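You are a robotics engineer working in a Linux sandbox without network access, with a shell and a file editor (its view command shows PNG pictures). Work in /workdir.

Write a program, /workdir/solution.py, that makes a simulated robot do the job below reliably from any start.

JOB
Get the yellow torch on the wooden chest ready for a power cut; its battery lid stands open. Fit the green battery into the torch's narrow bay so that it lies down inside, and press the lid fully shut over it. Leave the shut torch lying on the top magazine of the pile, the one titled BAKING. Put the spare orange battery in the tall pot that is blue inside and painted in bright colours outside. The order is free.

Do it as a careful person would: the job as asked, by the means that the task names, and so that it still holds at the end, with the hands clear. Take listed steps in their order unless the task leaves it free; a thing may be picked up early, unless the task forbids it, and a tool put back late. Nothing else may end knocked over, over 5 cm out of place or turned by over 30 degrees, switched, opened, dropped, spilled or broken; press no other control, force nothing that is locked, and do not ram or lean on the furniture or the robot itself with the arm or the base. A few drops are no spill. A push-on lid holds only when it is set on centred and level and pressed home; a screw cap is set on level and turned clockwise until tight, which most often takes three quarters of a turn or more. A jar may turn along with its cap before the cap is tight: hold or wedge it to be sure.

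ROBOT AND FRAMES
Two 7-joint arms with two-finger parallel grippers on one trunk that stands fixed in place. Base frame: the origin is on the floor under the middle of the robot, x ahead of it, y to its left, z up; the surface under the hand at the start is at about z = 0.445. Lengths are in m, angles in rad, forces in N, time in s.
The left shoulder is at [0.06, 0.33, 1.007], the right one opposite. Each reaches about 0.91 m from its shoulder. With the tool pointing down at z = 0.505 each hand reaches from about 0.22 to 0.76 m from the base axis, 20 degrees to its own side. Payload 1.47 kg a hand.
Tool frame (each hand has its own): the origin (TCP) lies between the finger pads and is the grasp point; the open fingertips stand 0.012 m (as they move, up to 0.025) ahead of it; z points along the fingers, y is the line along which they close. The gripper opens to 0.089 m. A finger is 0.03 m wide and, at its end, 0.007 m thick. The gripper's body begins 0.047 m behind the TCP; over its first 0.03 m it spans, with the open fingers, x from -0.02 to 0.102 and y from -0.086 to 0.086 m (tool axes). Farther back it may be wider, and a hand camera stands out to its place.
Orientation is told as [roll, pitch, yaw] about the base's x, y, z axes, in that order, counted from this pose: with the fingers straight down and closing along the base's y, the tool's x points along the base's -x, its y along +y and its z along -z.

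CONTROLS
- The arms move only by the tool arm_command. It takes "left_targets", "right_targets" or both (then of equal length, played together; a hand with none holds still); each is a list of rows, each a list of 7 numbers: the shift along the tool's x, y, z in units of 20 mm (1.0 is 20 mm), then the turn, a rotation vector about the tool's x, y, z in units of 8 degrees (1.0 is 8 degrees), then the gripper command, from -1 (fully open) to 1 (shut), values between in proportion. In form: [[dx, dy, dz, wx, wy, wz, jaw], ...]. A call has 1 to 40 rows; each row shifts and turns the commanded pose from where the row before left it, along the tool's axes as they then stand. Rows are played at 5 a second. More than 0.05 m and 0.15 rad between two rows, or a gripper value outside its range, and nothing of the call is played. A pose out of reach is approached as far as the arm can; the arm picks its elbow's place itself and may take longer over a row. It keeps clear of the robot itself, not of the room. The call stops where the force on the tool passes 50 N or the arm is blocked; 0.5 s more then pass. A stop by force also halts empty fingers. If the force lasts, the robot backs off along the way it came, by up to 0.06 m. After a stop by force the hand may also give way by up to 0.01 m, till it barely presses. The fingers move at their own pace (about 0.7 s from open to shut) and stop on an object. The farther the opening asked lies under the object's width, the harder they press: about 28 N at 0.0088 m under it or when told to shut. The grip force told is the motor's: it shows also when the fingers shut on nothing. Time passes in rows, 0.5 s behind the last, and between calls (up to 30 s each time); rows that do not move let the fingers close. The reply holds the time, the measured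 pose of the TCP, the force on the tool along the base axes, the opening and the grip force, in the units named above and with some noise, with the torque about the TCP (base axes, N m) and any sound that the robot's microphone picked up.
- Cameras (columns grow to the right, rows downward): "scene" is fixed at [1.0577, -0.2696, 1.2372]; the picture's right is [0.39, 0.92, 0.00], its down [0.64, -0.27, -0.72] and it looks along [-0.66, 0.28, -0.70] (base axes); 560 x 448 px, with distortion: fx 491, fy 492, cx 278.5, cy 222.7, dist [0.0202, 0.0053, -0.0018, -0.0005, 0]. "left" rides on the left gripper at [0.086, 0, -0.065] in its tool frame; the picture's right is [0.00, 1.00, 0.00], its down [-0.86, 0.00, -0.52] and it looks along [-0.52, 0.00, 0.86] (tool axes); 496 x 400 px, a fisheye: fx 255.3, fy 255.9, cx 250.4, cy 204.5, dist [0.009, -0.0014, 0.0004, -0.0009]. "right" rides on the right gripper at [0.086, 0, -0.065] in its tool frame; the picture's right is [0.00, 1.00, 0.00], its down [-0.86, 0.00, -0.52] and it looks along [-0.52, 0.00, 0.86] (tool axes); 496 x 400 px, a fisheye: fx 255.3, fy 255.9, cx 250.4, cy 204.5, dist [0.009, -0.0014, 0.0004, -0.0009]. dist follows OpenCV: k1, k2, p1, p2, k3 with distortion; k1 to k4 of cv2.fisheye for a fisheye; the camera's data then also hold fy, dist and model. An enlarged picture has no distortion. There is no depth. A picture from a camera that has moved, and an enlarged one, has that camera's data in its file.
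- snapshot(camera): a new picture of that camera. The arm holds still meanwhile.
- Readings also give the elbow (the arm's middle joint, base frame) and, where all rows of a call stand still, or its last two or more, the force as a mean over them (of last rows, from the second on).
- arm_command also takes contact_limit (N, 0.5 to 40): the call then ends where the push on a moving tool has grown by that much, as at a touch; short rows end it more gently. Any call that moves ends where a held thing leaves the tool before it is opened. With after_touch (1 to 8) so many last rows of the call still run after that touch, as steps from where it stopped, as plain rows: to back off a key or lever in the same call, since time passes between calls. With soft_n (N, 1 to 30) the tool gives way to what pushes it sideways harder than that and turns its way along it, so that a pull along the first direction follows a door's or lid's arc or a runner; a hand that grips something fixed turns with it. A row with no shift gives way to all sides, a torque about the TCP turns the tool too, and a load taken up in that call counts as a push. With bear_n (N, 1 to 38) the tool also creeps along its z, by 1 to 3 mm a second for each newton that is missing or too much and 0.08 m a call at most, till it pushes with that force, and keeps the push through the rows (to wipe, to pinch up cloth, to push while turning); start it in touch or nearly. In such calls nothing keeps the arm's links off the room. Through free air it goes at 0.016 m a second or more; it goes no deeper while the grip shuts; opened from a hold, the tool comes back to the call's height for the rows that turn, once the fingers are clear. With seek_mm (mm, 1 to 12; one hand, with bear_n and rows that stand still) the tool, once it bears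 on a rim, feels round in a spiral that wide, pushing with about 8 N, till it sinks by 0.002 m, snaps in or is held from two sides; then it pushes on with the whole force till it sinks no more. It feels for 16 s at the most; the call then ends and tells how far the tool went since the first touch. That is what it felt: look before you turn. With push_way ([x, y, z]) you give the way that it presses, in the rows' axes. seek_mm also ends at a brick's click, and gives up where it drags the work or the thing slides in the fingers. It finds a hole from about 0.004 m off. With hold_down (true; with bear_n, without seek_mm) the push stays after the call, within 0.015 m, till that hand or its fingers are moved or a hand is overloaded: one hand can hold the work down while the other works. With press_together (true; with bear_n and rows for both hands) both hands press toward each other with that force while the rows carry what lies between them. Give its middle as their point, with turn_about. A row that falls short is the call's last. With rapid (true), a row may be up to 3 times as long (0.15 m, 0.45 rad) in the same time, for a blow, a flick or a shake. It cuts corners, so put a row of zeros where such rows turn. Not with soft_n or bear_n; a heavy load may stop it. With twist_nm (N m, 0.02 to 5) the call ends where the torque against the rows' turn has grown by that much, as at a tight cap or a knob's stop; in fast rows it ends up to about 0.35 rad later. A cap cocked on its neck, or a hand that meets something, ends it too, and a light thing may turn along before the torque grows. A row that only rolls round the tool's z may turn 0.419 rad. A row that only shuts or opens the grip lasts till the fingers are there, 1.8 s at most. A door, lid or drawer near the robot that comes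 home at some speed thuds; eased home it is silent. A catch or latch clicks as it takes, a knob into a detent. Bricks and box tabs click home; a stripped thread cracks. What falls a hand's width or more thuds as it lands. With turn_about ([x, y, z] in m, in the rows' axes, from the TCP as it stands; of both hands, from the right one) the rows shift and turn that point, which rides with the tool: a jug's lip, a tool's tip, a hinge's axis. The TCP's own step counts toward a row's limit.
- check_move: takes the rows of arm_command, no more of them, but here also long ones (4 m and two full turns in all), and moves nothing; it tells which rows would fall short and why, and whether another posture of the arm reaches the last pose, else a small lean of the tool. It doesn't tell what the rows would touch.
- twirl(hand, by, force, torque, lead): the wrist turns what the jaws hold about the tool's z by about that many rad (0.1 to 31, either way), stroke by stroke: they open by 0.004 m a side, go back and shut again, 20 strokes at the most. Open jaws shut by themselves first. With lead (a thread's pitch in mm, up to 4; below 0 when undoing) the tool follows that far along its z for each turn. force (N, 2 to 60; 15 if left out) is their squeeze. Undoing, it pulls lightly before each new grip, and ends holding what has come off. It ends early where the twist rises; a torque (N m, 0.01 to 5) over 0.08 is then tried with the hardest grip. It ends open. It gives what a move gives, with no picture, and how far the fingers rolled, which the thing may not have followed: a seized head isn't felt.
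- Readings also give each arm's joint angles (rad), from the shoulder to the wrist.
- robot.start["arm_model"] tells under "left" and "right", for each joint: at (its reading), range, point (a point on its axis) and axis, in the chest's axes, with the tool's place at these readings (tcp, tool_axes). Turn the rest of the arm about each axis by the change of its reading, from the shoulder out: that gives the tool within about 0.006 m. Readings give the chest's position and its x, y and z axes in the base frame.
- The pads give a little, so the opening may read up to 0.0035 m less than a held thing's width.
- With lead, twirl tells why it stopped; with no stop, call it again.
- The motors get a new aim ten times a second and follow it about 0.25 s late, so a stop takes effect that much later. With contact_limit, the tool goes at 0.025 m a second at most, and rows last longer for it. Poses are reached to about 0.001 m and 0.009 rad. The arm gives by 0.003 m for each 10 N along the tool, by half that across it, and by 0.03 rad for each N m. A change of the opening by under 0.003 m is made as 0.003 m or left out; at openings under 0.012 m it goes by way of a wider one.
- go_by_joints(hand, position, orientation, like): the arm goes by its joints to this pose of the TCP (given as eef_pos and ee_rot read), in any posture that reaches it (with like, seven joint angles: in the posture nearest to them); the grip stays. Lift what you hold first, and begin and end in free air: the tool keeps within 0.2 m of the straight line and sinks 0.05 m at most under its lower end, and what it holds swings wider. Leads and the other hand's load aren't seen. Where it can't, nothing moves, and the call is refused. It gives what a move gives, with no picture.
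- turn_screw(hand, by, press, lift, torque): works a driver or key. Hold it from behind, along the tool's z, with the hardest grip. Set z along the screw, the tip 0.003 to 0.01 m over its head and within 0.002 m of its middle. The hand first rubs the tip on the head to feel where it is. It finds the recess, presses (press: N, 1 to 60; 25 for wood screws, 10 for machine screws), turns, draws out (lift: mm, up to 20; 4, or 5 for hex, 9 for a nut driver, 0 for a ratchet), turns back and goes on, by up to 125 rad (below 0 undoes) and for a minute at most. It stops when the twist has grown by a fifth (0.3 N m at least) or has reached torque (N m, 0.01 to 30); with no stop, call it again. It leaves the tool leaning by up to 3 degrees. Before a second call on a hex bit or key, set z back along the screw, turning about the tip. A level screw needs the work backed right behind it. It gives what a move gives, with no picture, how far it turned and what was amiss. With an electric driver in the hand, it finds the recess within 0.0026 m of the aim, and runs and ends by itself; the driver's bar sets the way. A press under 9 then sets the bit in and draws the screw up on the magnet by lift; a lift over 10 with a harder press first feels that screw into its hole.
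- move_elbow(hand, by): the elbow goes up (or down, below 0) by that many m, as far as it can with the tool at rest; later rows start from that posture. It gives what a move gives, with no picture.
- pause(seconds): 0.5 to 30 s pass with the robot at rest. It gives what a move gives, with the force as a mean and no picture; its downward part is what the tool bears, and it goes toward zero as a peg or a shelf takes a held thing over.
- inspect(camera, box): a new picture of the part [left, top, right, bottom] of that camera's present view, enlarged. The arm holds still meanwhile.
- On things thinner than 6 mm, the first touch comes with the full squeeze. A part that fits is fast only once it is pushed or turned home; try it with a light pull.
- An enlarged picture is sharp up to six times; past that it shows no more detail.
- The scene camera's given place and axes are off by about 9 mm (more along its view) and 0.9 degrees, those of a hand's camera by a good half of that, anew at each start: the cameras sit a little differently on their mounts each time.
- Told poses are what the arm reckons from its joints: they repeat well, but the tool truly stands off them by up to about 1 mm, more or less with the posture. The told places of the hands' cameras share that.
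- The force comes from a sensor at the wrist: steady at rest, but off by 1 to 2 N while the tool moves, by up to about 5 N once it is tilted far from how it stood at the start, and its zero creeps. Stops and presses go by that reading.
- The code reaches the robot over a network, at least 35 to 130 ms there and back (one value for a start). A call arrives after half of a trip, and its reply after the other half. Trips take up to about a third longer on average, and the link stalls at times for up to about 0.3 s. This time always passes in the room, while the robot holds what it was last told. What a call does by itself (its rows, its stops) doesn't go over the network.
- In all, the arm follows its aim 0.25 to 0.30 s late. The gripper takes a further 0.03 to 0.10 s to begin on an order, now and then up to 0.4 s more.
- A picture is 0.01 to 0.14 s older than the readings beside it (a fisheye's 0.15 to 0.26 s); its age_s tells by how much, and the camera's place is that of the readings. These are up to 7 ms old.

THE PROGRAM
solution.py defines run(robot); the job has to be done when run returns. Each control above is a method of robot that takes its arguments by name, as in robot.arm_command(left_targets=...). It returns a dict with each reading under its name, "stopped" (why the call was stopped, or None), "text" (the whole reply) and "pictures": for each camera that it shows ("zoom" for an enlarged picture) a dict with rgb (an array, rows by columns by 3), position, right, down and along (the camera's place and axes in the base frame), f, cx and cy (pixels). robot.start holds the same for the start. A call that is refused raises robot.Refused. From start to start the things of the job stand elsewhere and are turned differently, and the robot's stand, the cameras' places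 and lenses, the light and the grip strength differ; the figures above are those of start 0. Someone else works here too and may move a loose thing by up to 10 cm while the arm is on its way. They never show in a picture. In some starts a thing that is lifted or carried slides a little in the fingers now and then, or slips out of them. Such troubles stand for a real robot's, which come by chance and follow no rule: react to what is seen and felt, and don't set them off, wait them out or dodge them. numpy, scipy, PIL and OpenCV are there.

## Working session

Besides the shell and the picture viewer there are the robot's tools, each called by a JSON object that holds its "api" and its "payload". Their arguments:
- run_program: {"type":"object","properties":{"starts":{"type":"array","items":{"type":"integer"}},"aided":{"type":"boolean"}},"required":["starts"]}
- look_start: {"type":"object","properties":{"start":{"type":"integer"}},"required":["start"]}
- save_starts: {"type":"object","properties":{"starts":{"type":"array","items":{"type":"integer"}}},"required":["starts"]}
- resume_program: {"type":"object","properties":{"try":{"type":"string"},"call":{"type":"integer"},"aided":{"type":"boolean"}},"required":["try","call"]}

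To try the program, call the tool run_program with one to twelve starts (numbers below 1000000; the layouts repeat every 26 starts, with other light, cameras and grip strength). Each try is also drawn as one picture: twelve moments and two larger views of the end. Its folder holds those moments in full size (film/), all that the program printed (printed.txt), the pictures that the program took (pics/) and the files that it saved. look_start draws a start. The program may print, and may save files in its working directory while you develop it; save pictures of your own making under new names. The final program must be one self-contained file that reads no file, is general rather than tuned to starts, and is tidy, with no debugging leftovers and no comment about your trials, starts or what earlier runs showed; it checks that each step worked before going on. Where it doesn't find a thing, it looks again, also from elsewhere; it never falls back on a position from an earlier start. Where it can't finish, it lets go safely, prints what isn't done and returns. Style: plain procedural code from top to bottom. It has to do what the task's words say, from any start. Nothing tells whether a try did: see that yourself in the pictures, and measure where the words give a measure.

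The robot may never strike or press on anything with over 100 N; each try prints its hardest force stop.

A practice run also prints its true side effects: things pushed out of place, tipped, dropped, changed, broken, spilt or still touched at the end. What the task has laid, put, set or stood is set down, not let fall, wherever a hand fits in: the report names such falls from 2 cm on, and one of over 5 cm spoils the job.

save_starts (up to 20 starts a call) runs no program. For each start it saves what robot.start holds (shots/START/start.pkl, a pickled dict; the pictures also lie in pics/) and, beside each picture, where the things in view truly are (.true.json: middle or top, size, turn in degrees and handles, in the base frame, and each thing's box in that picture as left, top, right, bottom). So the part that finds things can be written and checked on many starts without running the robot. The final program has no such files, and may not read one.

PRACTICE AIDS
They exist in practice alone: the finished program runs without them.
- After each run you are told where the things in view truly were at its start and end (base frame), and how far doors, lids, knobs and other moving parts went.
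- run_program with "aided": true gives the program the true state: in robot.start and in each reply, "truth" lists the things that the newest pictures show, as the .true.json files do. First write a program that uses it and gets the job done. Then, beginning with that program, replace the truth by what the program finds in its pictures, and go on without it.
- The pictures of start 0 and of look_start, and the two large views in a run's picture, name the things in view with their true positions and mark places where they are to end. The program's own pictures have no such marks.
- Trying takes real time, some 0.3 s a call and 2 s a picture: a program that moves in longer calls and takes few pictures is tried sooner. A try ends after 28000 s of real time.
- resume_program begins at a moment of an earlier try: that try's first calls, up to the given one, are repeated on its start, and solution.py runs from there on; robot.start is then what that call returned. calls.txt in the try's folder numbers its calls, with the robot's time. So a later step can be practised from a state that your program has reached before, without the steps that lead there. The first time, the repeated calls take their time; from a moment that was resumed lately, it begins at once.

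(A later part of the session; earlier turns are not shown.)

```bash
cd /workdir && for s in 1 4 6 12; do echo == $s; cut -c8- runs/012_start$s/log.txt | sed 's/w0 0.0//'; done
```

```text
== 1
0 deep 327 w32.7 (1 -10) 0; w32.7 (0 -9) 0; OK
1 flats 315 w31.5 (1 -17) 1; w31.5 (0 -17) 1; OK
2 ends  w0.0 (-50 -62) 0; w0.0 (-50 -61) 0; LOST z 0.469 t 13.5
     now [] was [0.639, -0.117, 0.461] 120.0
3 deep 327 w32.7 (-1 -10) 0; LOST z 0.524 t 6.0
     now [([0.571, -0.179, 0.461], -55.0, 144)] was [0.59, -0.203, 0.461] 125.0
4 flats 315 LOST z 0.523 t 1.7
     now [([0.569, -0.175, 0.461], -55.0, 144)] was [0.571, -0.179, 0.461] -55.0
5 ends 609 w60.9 (-0 -7) 144; LOST z 0.518 t 5.2
     now [([0.573, -0.174, 0.461], -55.0, 144)] was [0.569, -0.175, 0.461] -55.0
6 deep 327 w32.7 (-1 -11) 144; w32.7 (-0 -10) 144; OK
7 flats 315 w31.5 (-0 -18) 145; w31.5 (-0 -19) 145; OK
8 ends 609 w60.9 (-0 -9) 143; w60.9 (-1 -9) 143; OK
9 deep 327 w32.7 (-0 -9) 144; w32.7 (-1 -9) 144; OK
10 flats 315 w31.5 (1 -18) 144; w31.5 (1 -17) 144; OK
11 ends 609 w60.9 (1 -6) 145; w60.9 (1 -6) 145; OK
12 deep 327 w32.7 (-1 -10) 143; w32.7 (-1 -10) 143; OK
13 flats 315 w31.5 (-1 -17) 145; w31.5 (-2 -17) 145; OK
14 ends 609 w60.9 (-1 -8) 144; w60.9 (-1 -9) 144; OK
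15 deep 327 w32.7 (-1 -11) 144; w32.7 (-1 -11) 144; OK
16 flats 321 w32.1 (2 -17) 144; w31.5 (1 -17) 144; OK
17 ends 609 w60.9 (-0 -7) 144; w60.9 (-0 -7) 144; OK
18 deep 327 w32.7 (-1 -9) 143; w32.7 (-1 -10) 143; OK
19 flats 315 w31.5 (-2 -17) 144; w31.5 (-1 -17) 144; OK
20 ends 609 w60.9 (-1 -7) 144; w60.9 (-0 -7) 144; OK
21 torch 552 w55.2 (1 -4) 0; w55.2 (0 -3) 0; OK
22 torch 549 LOST z 0.532 t 2.3
     now [([0.508, -0.031, 0.473], 95.0, 0)] was [0.509, -0.03, 0.473] 95.0
23 torch 552 w55.2 (-0 -3) 0; w55.2 (-0 -3) 0; OK
24 torch 549 LOST z 0.531 t 2.4
     now [([0.506, -0.032, 0.473], 92.0, 0)] was [0.508, -0.031, 0.473] 95.0
25 torch 552 w55.2 (0 -4) 0; w55.2 (0 -3) 0; OK
26 torch 549 LOST z 0.526 t 2.0
     now [([0.505, -0.033, 0.473], 92.0, 0)] was [0.506, -0.032, 0.473] 92.0
27 torch 552 w55.2 (-1 -3) 0; w55.2 (-0 -3) 0; OK
28 torch 549 w54.9 (1 -2) 0; w54.9 (0 -3) 0; OK
29 torch 549 w54.9 (-0 -4) 0; w54.9 (-0 -3) 0; OK
== 4
0 deep 328 w32.8 (-0 -9) 0; w32.8 (-0 -10) 0; OK
touch [0.5815, -0.1283, 0.4895] [[0.626, -0.086, 0.461], [0.551, -0.204, 0.461]]
2 ends 612 w61.2 (1 -9) 1; w61.2 (1 -9) 1; OK
3 deep 325 w32.5 (3 -9) 0; w32.5 (1 -10) 0; OK
4 flats 316 w31.6 (2 -17) 0; w31.6 (1 -18) 0; OK
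5 ends 609 w60.9 (0 -7) 0; w60.9 (1 -7) 0; OK
6 deep 328 w32.8 (1 -9) 0; w32.8 (0 -10) 0; OK
7 flats 313 w31.3 (0 -17) 3; w31.3 (0 -17) 3; OK
8 ends 609 w60.9 (-1 -9) 0; w60.9 (-0 -9) 0; OK
9 deep 328 w32.8 (0 -9) 0; w32.8 (1 -10) 0; OK
10 flats 316 w31.6 (-0 -17) 1; w31.6 (-0 -17) 1; OK
11 ends 609 w60.9 (0 -7) 0; w60.9 (-0 -7) 0; OK
12 deep 328 w32.8 (-0 -11) 0; w32.8 (1 -11) 0; OK
13 flats 313 w31.3 (-0 -18) 2; w31.3 (0 -18) 2; OK
14 ends 609 w60.9 (-0 -7) 0; w60.9 (-1 -7) 0; OK
15 deep 328 w32.8 (1 -11) 0; w32.8 (1 -10) 0; OK
16 flats 316 w31.6 (1 -15) 0; w31.6 (1 -14) 0; OK
17 ends 609 w60.9 (-2 -7) 0; w60.9 (-2 -8) 0; OK
18 deep 328 w32.8 (-0 -11) 1; w32.8 (-0 -11) 1; OK
19 flats 316 w31.6 (1 -16) 1; w31.6 (2 -16) 1; OK
20 ends 609 w60.9 (2 -9) 0; w60.9 (1 -9) 0; OK
21 torch 553 w55.3 (-1 -4) 0; w55.3 (-0 -4) 0; OK
22 torch 547 w54.7 (-1 -3) 0; w54.7 (-1 -3) 0; OK
23 torch 547 w54.7 (-1 -3) 0; w54.7 (-1 -4) 0; OK
24 torch 547 w54.7 (-0 -3) 0; w54.7 (-0 -4) 0; OK
25 torch 547 w54.7 (-1 -3) 0; w54.7 (-1 -4) 0; OK
26 torch 547 w54.7 (-0 -4) 0; w54.7 (0 -3) 0; OK
27 torch 547 w54.7 (-1 -3) 0; w54.7 (-1 -4) 0; OK
28 torch 547 w54.7 (0 -3) 0; w54.7 (-0 -2) 0; OK
29 torch 547 w54.7 (-1 -3) 0; w54.7 (-1 -3) 0; OK
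== 6
0 deep 328 w32.8 (1 -11) 0; w32.8 (-0 -10) 0; OK
1 flats 316 LOST z 0.533 t 2.3
     now [([0.543, -0.242, 0.461], 83.0, 36)] was [0.541, -0.236, 0.461] 82.0
2 ends 608 w60.8 (1 -7) 36; w60.8 (0 -7) 36; OK
3 deep 328 w32.8 (-2 -10) 36; w32.8 (-2 -10) 36; OK
4 flats 316 w31.6 (-0 -18) 36; w31.6 (-1 -17) 36; OK
5 ends 608 w60.8 (-0 -7) 36; w60.8 (0 -7) 36; OK
6 deep 324 w32.4 (0 -9) 36; w32.4 (-0 -9) 36; OK
7 flats 312 w31.2 (-1 -18) 38; w31.2 (0 -17) 38; OK
8 ends 608 w60.8 (0 -8) 36; w60.8 (-1 -8) 36; OK
9 deep 328 w32.8 (1 -10) 36; w32.4 (1 -11) 41; OK
10 flats 312 w31.2 (2 -18) 39; w31.2 (2 -18) 39; OK
11 ends 612 w61.2 (-0 -7) 36; w60.8 (0 -7) 36; OK
12 deep 328 w32.8 (-0 -10) 36; w32.8 (0 -10) 36; OK
13 flats 316 w31.6 (1 -19) 36; w31.6 (0 -18) 36; OK
14 ends 608 w60.8 (-1 -7) 36; w60.8 (-1 -15) 33; OK
15 deep 328 w32.8 (1 -10) 36; w32.8 (-0 -10) 36; OK
16 flats 316 w31.6 (-0 -17) 37; w31.6 (-1 -17) 37; OK
17 ends 608 w60.8 (-0 -7) 36; w60.8 (0 -8) 36; OK
18 deep 328 w32.8 (1 -10) 35; w32.8 (0 -10) 35; OK
19 flats 316 w31.6 (1 -18) 36; w31.6 (0 -19) 36; OK
20 ends 608 w60.8 (-1 -7) 36; LOST z 0.501 t 8.0
     now [([0.54, -0.238, 0.461], 83.0, 36)] was [0.539, -0.24, 0.461] 83.0
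21 torch 548 w54.8 (-0 -4) 0; w54.8 (-1 -4) 0; OK
22 torch 548 w54.8 (1 -4) 0; w54.8 (1 -6) 0; OK
23 torch 548 LOST z 0.522 t 1.8
     now [([0.368, 0.014, 0.473], -121.0, 0)] was [0.369, 0.015, 0.473] -121.0
24 torch 548 w54.8 (0 -2) 0; w54.8 (-0 -3) 0; OK
25 torch 548 w54.8 (0 -2) 0; w54.8 (0 -3) 0; OK
26 torch 548 w54.8 (-1 -3) 0; w54.8 (-1 -3) 0; OK
27 torch 548 w54.8 (0 -4) 0; w54.8 (0 -3) 0; OK
28 torch 548 w54.8 (1 -3) 0; w54.8 (1 -3) 0; OK
29 torch 548 w54.8 (0 -2) 0; w54.8 (0 -2) 0; OK
== 12
0 deep 327 w32.7 (-0 -10) 0; w32.7 (0 -11) 0; OK
1 flats 315 w31.5 (0 -19) 0; w31.5 (0 -19) 0; OK
2 ends 608 w60.8 (0 -6) 0; w60.8 (-0 -6) 0; OK
3 deep 323 w32.3 (0 -9) 1; LOST z 0.510 t 4.8
     now [([0.639, -0.119, 0.461], 136.0, 0)] was [0.642, -0.121, 0.461] 137.0
4 flats 315 w31.5 (1 -16) 1; w31.5 (0 -15) 1; OK
5 ends 608 w60.8 (-0 -8) 0; w60.8 (-0 -8) 0; OK
6 deep 327 w32.7 (-2 -10) 1; w32.7 (-2 -10) 1; OK
7 flats 315 w31.5 (0 -18) 2; w31.5 (0 -18) 2; OK
8 ends 608 w60.8 (-0 -7) 0; w60.8 (-0 -8) 0; OK
9 deep 327 w32.7 (-0 -11) 0; w32.7 (0 -11) 0; OK
10 flats 312 w31.2 (-0 -17) 2; w31.2 (-0 -18) 2; OK
11 ends 608 w60.8 (1 -7) 0; w60.8 (1 -7) 0; OK
12 deep 327 w32.7 (-0 -10) 0; w32.7 (0 -9) 0; OK
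13 flats 312 w31.2 (-1 -17) 2; LOST z 0.512 t 5.2
     now [] was [0.638, -0.123, 0.461] 136.0
14 ends 608 w60.8 (2 -7) 0; w60.8 (2 -8) 0; OK
15 deep 327 w32.7 (-0 -9) 0; w32.7 (1 -9) 0; OK
16 flats 312 LOST z 0.514 t 1.4
     now [([0.475, -0.198, 0.461], -127.0, 36)] was [0.47, -0.209, 0.461] -130.0
17 ends 608 w60.8 (-0 -13) 35; w60.8 (0 -13) 35; OK
18 deep 327 LOST z 0.526 t 2.3
     now [([0.48, -0.195, 0.461], -126.0, 72)] was [0.475, -0.198, 0.461] -127.0
19 flats 312 w31.2 (0 -16) 75; w31.2 (1 -17) 75; OK
20 ends 608 w60.8 (0 -7) 72; w60.8 (0 -8) 72; OK
21 torch 551 w55.1 (0 -3) 0; w55.1 (1 -3) 0; OK
22 torch 547 w54.7 (-1 -1) 0; w54.7 (-0 -1) 0; OK
23 torch 551 w55.1 (-0 -3) 0; w54.7 (-0 -7) 1; OK
24 torch 551 w55.1 (-0 -3) 0; w55.1 (-0 -3) 0; OK
25 torch 551 w55.1 (0 -2) 0; w55.1 (-0 -3) 0; OK
26 torch 551 w55.1 (-2 -2) 0; w55.1 (-1 -3) 0; OK
27 torch 551 w55.1 (-1 -2) 0; w54.7 (-0 -5) 0; OK
28 torch 547 w54.7 (0 -3) 0; w54.7 (-0 -2) 0; OK
29 torch 547 w54.7 (-0 -1) 0; w54.7 (-1 -2) 0; OK
```

```bash
cd /workdir && ls && ls dev && cat dev/p0_head.py dev/p1_cam.py
```

```text
dev
pics
runs
shots
solution.py
start0
build.py
collect.py
g.py
lib0.py
m1.png
m2.png
montage.py
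mp.py
p0_head.py
p1_cam.py
p2_find.py
p3_room.py
p4_look.py
p5_task.py
t_b.py
t_cal.py
t_cal2.py
t_find.py
t_ov.py
t_plan.py
t_v.py
t_x.py
truth.py
wrap.py
x_lift.py
x_lift2.py
"""Fit the green battery into the torch, shut the lid, lay the torch on the magazines, pot the spare battery.

A pose is [x, y, z, yaw, roll, pitch] in the base frame. A battery's own x points to its plus end, the torch's
from its head to the lid's hinge, where the bay is marked plus. A hand at the same yaw lies along the thing,
with its camera over the minus end or the head.
"""
import cv2
import numpy as np
from scipy.optimize import least_squares
from scipy.spatial.transform import Rotation

# The chest's top and the part of it that is searched (x from, x to, y from, y to).
TABLE = 0.445
AREA = (0.20, 0.86, -0.44, 0.56)

# Battery: its radius, half its length, and the label's and the stripes' edges along it.
CELL_RADIUS = 0.0166
CELL_HALF = 0.0305
LABEL = (-0.0266, 0.0136)
STRIPES = ((-0.0244, -0.0226), (0.0092, 0.0112))

# Torch, measured from the middle of its underside.
BODY_HALF = 0.0275
BAY_MIDDLE = 0.020
BAY_HALF = (0.033, 0.0197)
RIM = 0.041
HINGE = np.array([0.061, 0.0, 0.045])
LID_LENGTH = 0.081
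LID_OPEN = np.radians(100)

# Pot and magazine pile.
POT_RADIUS = 0.056
POT_TAPER = 0.133
POT_TOP = TABLE + 0.150
PILE_HALF = (0.145, 0.1075)
PILE_HEIGHT = 0.0375

# The height of each thing's own origin while it lies on the chest.
REST = {'pile': TABLE + PILE_HEIGHT, 'pot': POT_TOP, 'torch': TABLE,
        'green': TABLE + 0.0157, 'orange': TABLE + 0.0157}

# Hands: their side, the height at which they clear everything, and the poses from which the left one surveys.
SIDE = {'left': 1, 'right': -1}
OPEN = 0.089
HIGH = 0.66
PARK = (0.40, 0.46, 0.85, 1.6)
SURVEY = ((0.44, 0.20, 0.82, 0.45), (0.50, 0.0, 0.72, 1.9), (0.56, 0.17, 0.77, 3.5), (0.46, 0.24, 0.71, 4.7))

# A thing counts as seen from this score on.
SEEN = 0.72

now = {}     # the newest readings
aim = {}     # each hand's commanded pose
jaws = {}    # each hand's commanded opening
mounts = {}  # each hand camera's offset from its told place
loads = {}   # for a hand that holds something: its name and its pose in the hand
things = {}  # the pose of each thing that stands or lies free
done = set()


# ---------------------------------------------------------------- geometry

def turn_of(pose):
    return Rotation.from_euler('ZXY', pose[3:]).as_matrix()


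def placed(pose, points):
    """Points of a thing's own frame in the base frame."""
    return np.asarray(points) @ turn_of(pose).T + pose[:3]


def within(pose, points):
    """Base-frame points in a thing's own frame."""
    return (np.asarray(points) - pose[:3]) @ turn_of(pose)


def chained(frame, pose):
    """A pose given in a thing's own frame, in the base frame."""
    pose = np.asarray(pose, float)
    return np.r_[placed(frame, pose[:3]), Rotation.from_matrix(turn_of(frame) @ turn_of(pose)).as_euler('ZXY')]


def relative(frame, pose):
    """A base-frame pose in a thing's own frame."""
    return np.r_[within(frame, pose[:3]), Rotation.from_matrix(turn_of(frame).T @ turn_of(pose)).as_euler('ZXY')]


def inverse(pose):
    return relative(pose, np.zeros(6))


def upright(point, yaw=0.0):
    return np.r_[point, yaw, 0.0, 0.0]


def at_height(pose, height):
    return np.r_[pose[:2], height, pose[3:]]


def apart(first, second):
    """How far two poses lie apart, counting a turn by what it moves a point 5 cm out."""
    change = relative(first, second)
    return np.linalg.norm(change[:3]) + 0.05 * np.linalg.norm(change[3:])


def nearest_turn(angle, reference):
    """The same angle, wound by whole turns to lie nearest the reference."""
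    return angle + 2 * np.pi * np.round((reference - angle) / (2 * np.pi))


def lattice(*ranges):
    return np.stack(np.meshgrid(*ranges, indexing='ij'), axis=-1).reshape(-1, len(ranges))


def ring(radius, count=24):
    angles = np.arange(count) * 2 * np.pi / count
    return radius * np.stack([np.cos(angles), np.sin(angles), 0 * angles], axis=1)


def arcs(stations, angles):
    """Points on a battery's skin at stations along it and angles from its top."""
    x, angle = lattice(stations, angles).T
    return np.stack([x, CELL_RADIUS * np.sin(angle), CELL_RADIUS * np.cos(angle)], axis=1)


def on_lid(angle, along, above=0.0, across=0.0):
    """A point of the lid, opened by that angle, in the torch's frame."""
    return HINGE + [above * np.sin(angle) - along * np.cos(angle), across,
                    above * np.cos(angle) + along * np.sin(angle)]


# ---------------------------------------------------------------- cameras

def camera_axes(cam):
    return np.stack([cam['right'], cam['down'], cam['along']], axis=1)


def remounted(cam, mount):
    """The camera shifted and turned, in its own axes, by the six numbers of mount."""
    old = camera_axes(cam)
    new = old @ Rotation.from_rotvec(mount[3:]).as_matrix()
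    return dict(cam, position=cam['position'] + old @ mount[:3],
                right=new[:, 0], down=new[:, 1], along=new[:, 2])


def project(cam, points):
    """Columns and rows of base-frame points in a picture."""
    local = (np.asarray(points, np.float32) - np.float32(cam['position'])) @ np.float32(camera_axes(cam))
    x, y, z = local[..., 0], local[..., 1], local[..., 2]
    k = np.float32(cam.get('dist', np.zeros(5)))
    if cam.get('model') == 'fisheye':
        radius = np.maximum(np.hypot(x, y), 1e-9)
        angle = np.arctan2(radius, z)
        s = angle * angle
        scale = angle * (1 + s * (k[0] + s * (k[1] + s * (k[2] + s * k[3])))) / radius
        u, v = x * scale, y * scale
    else:
        z = np.maximum(z, 1e-3)
        x, y = np.clip(x / z, -2, 2), np.clip(y / z, -2, 2)
        s = x * x + y * y
        scale = 1 + s * (k[0] + s * (k[1] + s * k[4]))
        u = x * scale + 2 * k[2] * x * y + k[3] * (s + 2 * x * x)
        v = y * scale + 2 * k[3] * x * y + k[2] * (s + 2 * y * y)
    return np.float32(cam['f'] * u + cam['cx']), np.float32(cam.get('fy', cam['f']) * v + cam['cy'])


def sample(image, cam, points):
    """Values of an image at a two-dimensional array of base-frame points."""
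    columns, rows = project(cam, points)
    return cv2.remap(image, columns, rows, cv2.INTER_LINEAR, borderMode=cv2.BORDER_CONSTANT)


def on_level(cam, rays, height):
    """Where rays, given in the camera's axes, meet a level plane."""
    rays = rays @ camera_axes(cam).T
    return cam['position'] + rays * ((height - cam['position'][2]) / rays[:, 2:])


def level_grid(height, step):
    x, y = np.meshgrid(np.arange(AREA[0], AREA[1], step), np.arange(AREA[2], AREA[3], step), indexing='ij')
    return np.dstack([x, y, np.full_like(x, height)])


def unobstructed(cam):
    """1 where a picture shows the room rather than the hand, its load or the fisheye's rim."""
    rows, columns = np.indices(cam['rgb'].shape[:2])
    if cam.get('model') != 'fisheye':
        return np.ones(rows.shape, np.float32)
    u, v = (columns - cam['cx']) / cam['f'], (rows - cam['cy']) / cam['f']
    seen = np.uint8((np.hypot(u, v) < 1.0) & (v < 0.58))
    for points in cam['in_front']:
        cv2.fillConvexPoly(seen, cv2.convexHull(np.int32(np.stack(project(cam, points), axis=1))), 0)
    return np.float32(cv2.erode(seen, np.ones((9, 9))))


def grain_map(cam, grid):
    """The wood grain seen from straight above, and where there is bare wood."""
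    hue, colour, light = cv2.split(cv2.cvtColor(cam['rgb'], cv2.COLOR_RGB2HSV))
    wood = ((hue > 4) & (hue < 20) & (colour > 70)) | (light < 60)
    grey = sample(np.log(np.float32(cam['rgb'][..., 1]) + 30), cam, grid)
    grain = cv2.GaussianBlur(grey, (0, 0), 1.0) - cv2.GaussianBlur(grey, (0, 0), 5.0)
    seen = sample(unobstructed(cam), cam, grid)
    return np.clip(grain, -0.12, 0.12), sample(np.float32(wood), cam, grid) * seen


def match_grain(first, second, reach, half=22):
    """Cells of one grain map with their shifts in another and the sharpness of each match."""
    matches = []
    edge = half + reach
    wood = cv2.blur(np.minimum(first[1], second[1]), (2 * half + 9,) * 2)
    for i in range(edge, wood.shape[0] - edge, half):
        for j in range(edge, wood.shape[1] - edge, half):
            if wood[i, j] < 0.97:
                continue
            fit = cv2.matchTemplate(second[0][i - edge:i + edge + 1, j - edge:j + edge + 1],
                                    first[0][i - half:i + half + 1, j - half:j + half + 1], cv2.TM_CCOEFF_NORMED)
            a, b = np.unravel_index(fit.argmax(), fit.shape)
            if fit[a, b] < 0.75 or min(a, b) == 0 or max(a, b) == 2 * reach:
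                continue
            peak = fit[a - 1:a + 2, b - 1:b + 2]
            slope = np.array([peak[2, 1] - peak[0, 1], peak[1, 2] - peak[1, 0]]) / 2
            cross = (peak[0, 2] + peak[2, 0] - peak[0, 0] - peak[2, 2]) / 4
            bend = np.array([[2 * peak[1, 1] - peak[0, 1] - peak[2, 1], cross],
                             [cross, 2 * peak[1, 1] - peak[1, 0] - peak[1, 2]]])
            if np.linalg.eigvalsh(bend)[0] > 0.002:
                shift = np.array([a, b]) - reach + np.linalg.solve(bend, slope)
                matches.append(((i, j), shift, np.linalg.cholesky(bend / np.trace(bend))))
    return matches


def find_mount(cams):
    """How a hand's camera sits off its told place: the offset that makes all views of the wood agree."""
    step = 0.001
    grid = level_grid(TABLE, step)
    mount = np.zeros(6)
    for reach in (24, 5):
        views = [remounted(cam, mount) for cam in cams]
        maps = [grain_map(view, grid) for view in views]
        pairs = []
        for a in range(len(cams)):
            for b in range(a):
                matches = match_grain(maps[a], maps[b], reach)
                if matches:
                    here = np.array([grid[cell] for cell, _, _ in matches])
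                    there = here + step * np.array([[*shift, 0] for _, shift, _ in matches])
                    pairs.append((a, (here - views[a]['position']) @ camera_axes(views[a]),
                                  b, (there - views[b]['position']) @ camera_axes(views[b]),
                                  np.array([weight for _, _, weight in matches])))

        def misfit(trial):
            moved = [remounted(cam, trial) for cam in cams]
            errors = [trial / np.repeat([0.006, 0.012], 3)]
            for a, rays_a, b, rays_b, weights in pairs:
                apart = on_level(moved[a], rays_a, TABLE) - on_level(moved[b], rays_b, TABLE)
                errors.append(np.einsum('ni,nij->nj', apart[:, :2], weights).ravel() / 0.0005)
            return np.concatenate(errors)

        for loss in ('soft_l1', 'cauchy'):
            result = least_squares(misfit, mount, loss=loss, x_scale=0.003)
            mount = result.x
    agreeing = int((np.abs(result.fun[6:]).reshape(-1, 2).max(axis=1, initial=0) < 2).sum())
    return mount, agreeing
```

```bash
cd /workdir && cat dev/p2_find.py
```

```text
# ---------------------------------------------------------------- finding things

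def ramp(values, zero, one):
    return np.clip((values - zero) / (one - zero), 0, 1)


def with_colours(cam):
    """The picture with maps, from 0 to 1, of the colours that tell the things apart."""
    rgb = cv2.GaussianBlur(np.float32(cam['rgb']) / 255, (0, 0), 0.6)
    hue, colour, light = cv2.split(cv2.cvtColor(rgb, cv2.COLOR_RGB2HSV))
    fine = cv2.morphologyEx(rgb[..., 2], cv2.MORPH_TOPHAT, np.ones((2 * int(cam['f'] / 80) + 1,) * 2))
    maps = {'yellow': ramp(hue, 35, 42) * ramp(hue, 72, 62) * ramp(colour, 0.35, 0.55),
            'green': ramp(hue, 85, 105) * ramp(hue, 170, 155) * ramp(colour, 0.12, 0.3),
            'blue': ramp(hue, 170, 182) * ramp(hue, 222, 210) * ramp(colour, 0.2, 0.35),
            'orange': ramp(hue, 14, 20) * ramp(hue, 38, 32) * ramp(colour, 0.45, 0.65) * ramp(light, 0.4, 0.65),
            'black': ramp(light, 0.5, 0.35) * ramp(colour, 0.55, 0.35),
            'silver': ramp(colour, 0.55, 0.25) * ramp(light, 0.22, 0.36),
            'white': ramp(colour, 0.25, 0.15) * ramp(light, 0.45, 0.6),
            'stripe': ramp(fine, 0.03, 0.16),
            'light': light, 'pale': rgb[..., 2]}
    maps['print'] = cv2.dilate(maps['stripe'], np.ones((5, 5))) * maps['orange']
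    seen = unobstructed(cam)
    return dict(cam, maps={name: np.float32(image) for name, image in maps.items()},
                stacks={name: np.float32(np.dstack([image * seen, seen])) for name, image in maps.items()})


def outline(half_length, half_width):
    """Points round a rectangle in its own frame."""
    return np.vstack([lattice(np.linspace(-half_length, half_length, 9), [-half_width, half_width], [0.0]),
                      lattice([-half_length, half_length], np.linspace(-half_width, half_width, 7), [0.0])])


def looks_of(name):
    """What a thing looks like: (colour, points, whether the colour is there or not) for each of its parts."""
    if name == 'pot':
        return [('blue', ring(POT_RADIUS - 0.003, 36), True), ('blue', ring(POT_RADIUS - 0.014), True),
                ('blue', ring(POT_RADIUS + 0.003, 36), False)]
    if name == 'pile':
        length, width = PILE_HALF
        return [('white', outline(length - 0.006, width - 0.006), True),
                ('white', outline(length + 0.022, width + 0.022), False),
                ('stripe', lattice(np.linspace(-0.11, 0.11, 9), np.linspace(-0.08, 0.08, 7), [0.0]), True)]
    if name == 'torch':
        along = np.linspace(-0.012, 0.057, 7)
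        beside = np.vstack([lattice(along, [-0.034, 0.034], [0.0, RIM]),
                            lattice([-0.028], [-0.02, 0.0, 0.02], [0.052] * 4)])
        return [('yellow', lattice(along, [-0.024, 0.024], [0.004, RIM]), True),
                ('yellow', lattice([-0.015, 0.057], [-0.02, -0.007, 0.007, 0.02], [RIM]), True),
                ('black', lattice([-0.056, -0.042, -0.027], [-0.025, -0.012, 0.012, 0.025], [0.052]), True),
                ('yellow', beside, False)]
    top = np.linspace(-0.6, 0.6, 5)
    return [(name, arcs([-0.018, -0.012, 0.0, 0.005], top * 1.3), True),
            ('stripe', arcs([np.mean(STRIPES[0])], top * 1.3), True),
            ('stripe', arcs([np.mean(STRIPES[1])], top * 1.3), True),
            ('silver', arcs([0.017, 0.021, 0.026], top * 0.8), True),
            ('silver', np.vstack([lattice([0.037], [-0.008, 0.008], [0.015]),
                                  lattice([0.02], [-0.027, 0.027], [0.0])]), False)]


def likeness(name, views, spots, level):
    """How well a thing at each of the spots [x, y, yaw] matches the two views that show it best."""
    cos, sin = np.cos(spots[:, 2:]), np.sin(spots[:, 2:])
    scores = np.ones((len(views), len(spots)))
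    parts = looks_of(name)
    for colour, points, present in parts:
        x, y, z = points.T
        where = np.dstack([spots[:, :1] + cos * x - sin * y, spots[:, 1:2] + sin * x + cos * y,
                           np.broadcast_to(level + z, (len(spots), len(z)))])
        for score, view in zip(scores, views):
            values, seen = cv2.split(sample(view['stacks'][colour], view, where))
            share = seen.mean(axis=1)
            found = values.mean(axis=1) / np.maximum(share, 0.01)
            score *= (found if present else 1 - 0.9 * found) * ramp(share, 0.35, 0.8)
    return np.sort(np.maximum(scores, 0) ** (1 / len(parts)), axis=0)[-2:].mean(axis=0)


def over_pile(points, margin=0.015):
    if 'pile' not in things:
        return np.zeros(np.shape(points)[:-1], bool)
    return (np.abs(within(things['pile'], points))[..., :2] < np.add(PILE_HALF, margin)).all(axis=-1)


def seeds_for(name, views, level, on_pile):
    """The places where a thing's colour is strongest, and the size of its patch of colour."""
    colour, height, size = {'pot': ('blue', 0.0, 0.08), 'pile': ('white', 0.0, 0.2), 'torch': ('yellow', RIM, 0.05),
                            'green': ('green', 0.011, 0.024), 'orange': ('print', 0.011, 0.03)}[name]
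    step = 0.004
    grid = level_grid(level + height, step)
    cells = int(size / step) | 1
    strength = sum(cv2.blur(sample(view['stacks'][colour], view, grid)[..., 0], (cells, cells)) for view in views)
    if name not in ('pile', 'pot'):
        strength[over_pile(grid) != on_pile] = 0
    seeds = []
    while len(seeds) < (14 if name == 'orange' or on_pile else 5) and strength.max() > 0.03:
        i, j = np.unravel_index(strength.argmax(), strength.shape)
        seeds.append(grid[i, j, :2])
        cv2.circle(strength, (int(j), int(i)), int(0.8 * cells), 0, -1)
    return seeds, size


def search(name, views, on_pile=False):
    """The likeliest pose of a thing on the chest or on the pile, and its score from 0 to 1."""
    level = REST[name] + PILE_HEIGHT * on_pile
    seeds, size = seeds_for(name, views, level, on_pile)
    yaws = {'pot': [0.0], 'pile': np.arange(12) * np.pi / 12}.get(name, np.arange(24) * np.pi / 12)
    best, best_score = np.zeros(3), 0.0
    for seed in seeds:
        step = np.array([size / 9, size / 9, 0 if name == 'pot' else np.pi / 12])
        spots = lattice(*(middle + step[0] * np.arange(-5, 6) for middle in seed), yaws)
        for _ in range(6):
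            scores = likeness(name, views, spots, level)
            spot, score = spots[scores.argmax()], scores.max()
            if score < 0.6 * best_score:
                break
            step = step / 2
            spots = spot + step * lattice(*[np.arange(-2, 3)] * 3)
        if score > best_score:
            best, best_score = spot, score
    return upright([best[0], best[1], level], best[2]), best_score


def cell_edges(view, pose):
    """Edges on a battery's label that face the camera: (colour, points, way along, way to more of the colour)."""
    eye = within(pose, view['position'])
    spread = np.arccos(min(1.0, CELL_RADIUS / np.hypot(eye[1], eye[2]))) - 0.12
    angles = np.arctan2(eye[1], eye[2]) + np.linspace(-spread, spread, 25)
    along = np.stack([0 * angles, np.cos(angles), -np.sin(angles)], axis=1)
    return [('pale', arcs([station], angles), along, np.array([way, 0.0, 0.0]))
            for stripe in STRIPES for station, way in zip(stripe, (1, -1))]


def bay_edges(last):
    """Edges of the bay's rim as seen from over the torch's head, up to a station along the torch."""
    x, y = np.eye(3)[:2]
    near, far = BAY_MIDDLE - BAY_HALF[0], BAY_MIDDLE + BAY_HALF[0]
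    along, across = np.linspace(near + 0.002, min(last, far - 0.002), 16), np.linspace(-0.017, 0.017, 24)
    edges = [('light', lattice([near], across, [RIM]), y, -x)]
    for side in (-1, 1):
        edges.append(('yellow', lattice(along, [side * BODY_HALF], [RIM]), x, -side * y))
        edges.append(('light', lattice(along, [side * BAY_HALF[1]], [RIM]), x, side * y))
    if last > far:
        edges.append(('yellow', lattice([HINGE[0]], across, [RIM]), y, -x))
    return edges


def fit_edges(view, edges, guess, doubt, reaches=(0.005, 0.003, 0.0015, 0.001)):
    """The pose, about doubt off the guess, that lays the edges on the picture's, and the share that then fit."""
    def pixels(pose, points):
        return np.stack(project(view, placed(pose, points)), axis=-1).astype(float)

    points = np.vstack([edge[1] for edge in edges])
    per_metre = view['f'] / np.linalg.norm(placed(guess, points).mean(axis=0) - view['position'])
    change = np.zeros(6)
    for reach in reaches:
        pose = chained(guess, change * doubt)
        offsets = np.arange(-reach * per_metre - 1.5, reach * per_metre + 1.5, 0.5)
        normals, targets, weights = [], [], []
        for colour, part, along, inward in edges:
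            at = pixels(pose, part)
            normal = (pixels(pose, part + 0.001 * along) - at) @ [[0, 1], [-1, 0]]
            normal *= np.sign((normal * (pixels(pose, part + 0.001 * inward) - at)).sum(axis=1))[:, None]
            normal /= np.maximum(np.linalg.norm(normal, axis=1), 1e-9)[:, None]
            lines = np.float32(at[:, None] + offsets[:, None] * normal[:, None])
            profile = cv2.remap(view['maps'][colour], lines, None, cv2.INTER_LINEAR, borderMode=cv2.BORDER_REPLICATE)
            rise = cv2.GaussianBlur(np.gradient(profile, axis=1), (9, 1), 1.5)
            peak = (rise * (1 - 0.5 * (offsets / offsets[-1]) ** 2))[:, 1:-1].argmax(axis=1) + 1
            before, top, after = (rise[np.arange(len(peak)), peak + k] for k in (-1, 0, 1))
            nudge = np.clip((after - before) / np.maximum(4 * top - 2 * before - 2 * after, 1e-6), -1, 1)
            normals.append(normal)
            targets.append(at + normal * (offsets[peak] + 0.5 * nudge)[:, None])
            weights.append(ramp(top, 0.004, 0.016))
        normals, targets, weights = np.vstack(normals), np.vstack(targets), np.concatenate(weights)
        for _ in range(4):
            def gaps(trial):
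                return ((pixels(chained(guess, trial * doubt), points) - targets) * normals).sum(axis=1) / per_metre

            gap = gaps(change)
            slopes = np.stack([gaps(change + 0.1 * unit) - gaps(change - 0.1 * unit) for unit in np.eye(6)], 1) / 0.2
            trust = weights / (1 + (gap / (0.3 * reach)) ** 2) ** 2 / 0.0004 ** 2
            change -= np.linalg.solve(slopes.T * trust @ slopes + np.eye(6), slopes.T * trust @ gap + change)
    return chained(guess, change * doubt), float(np.mean((np.abs(gaps(change)) < 0.0006) & (weights > 0.3)))
```

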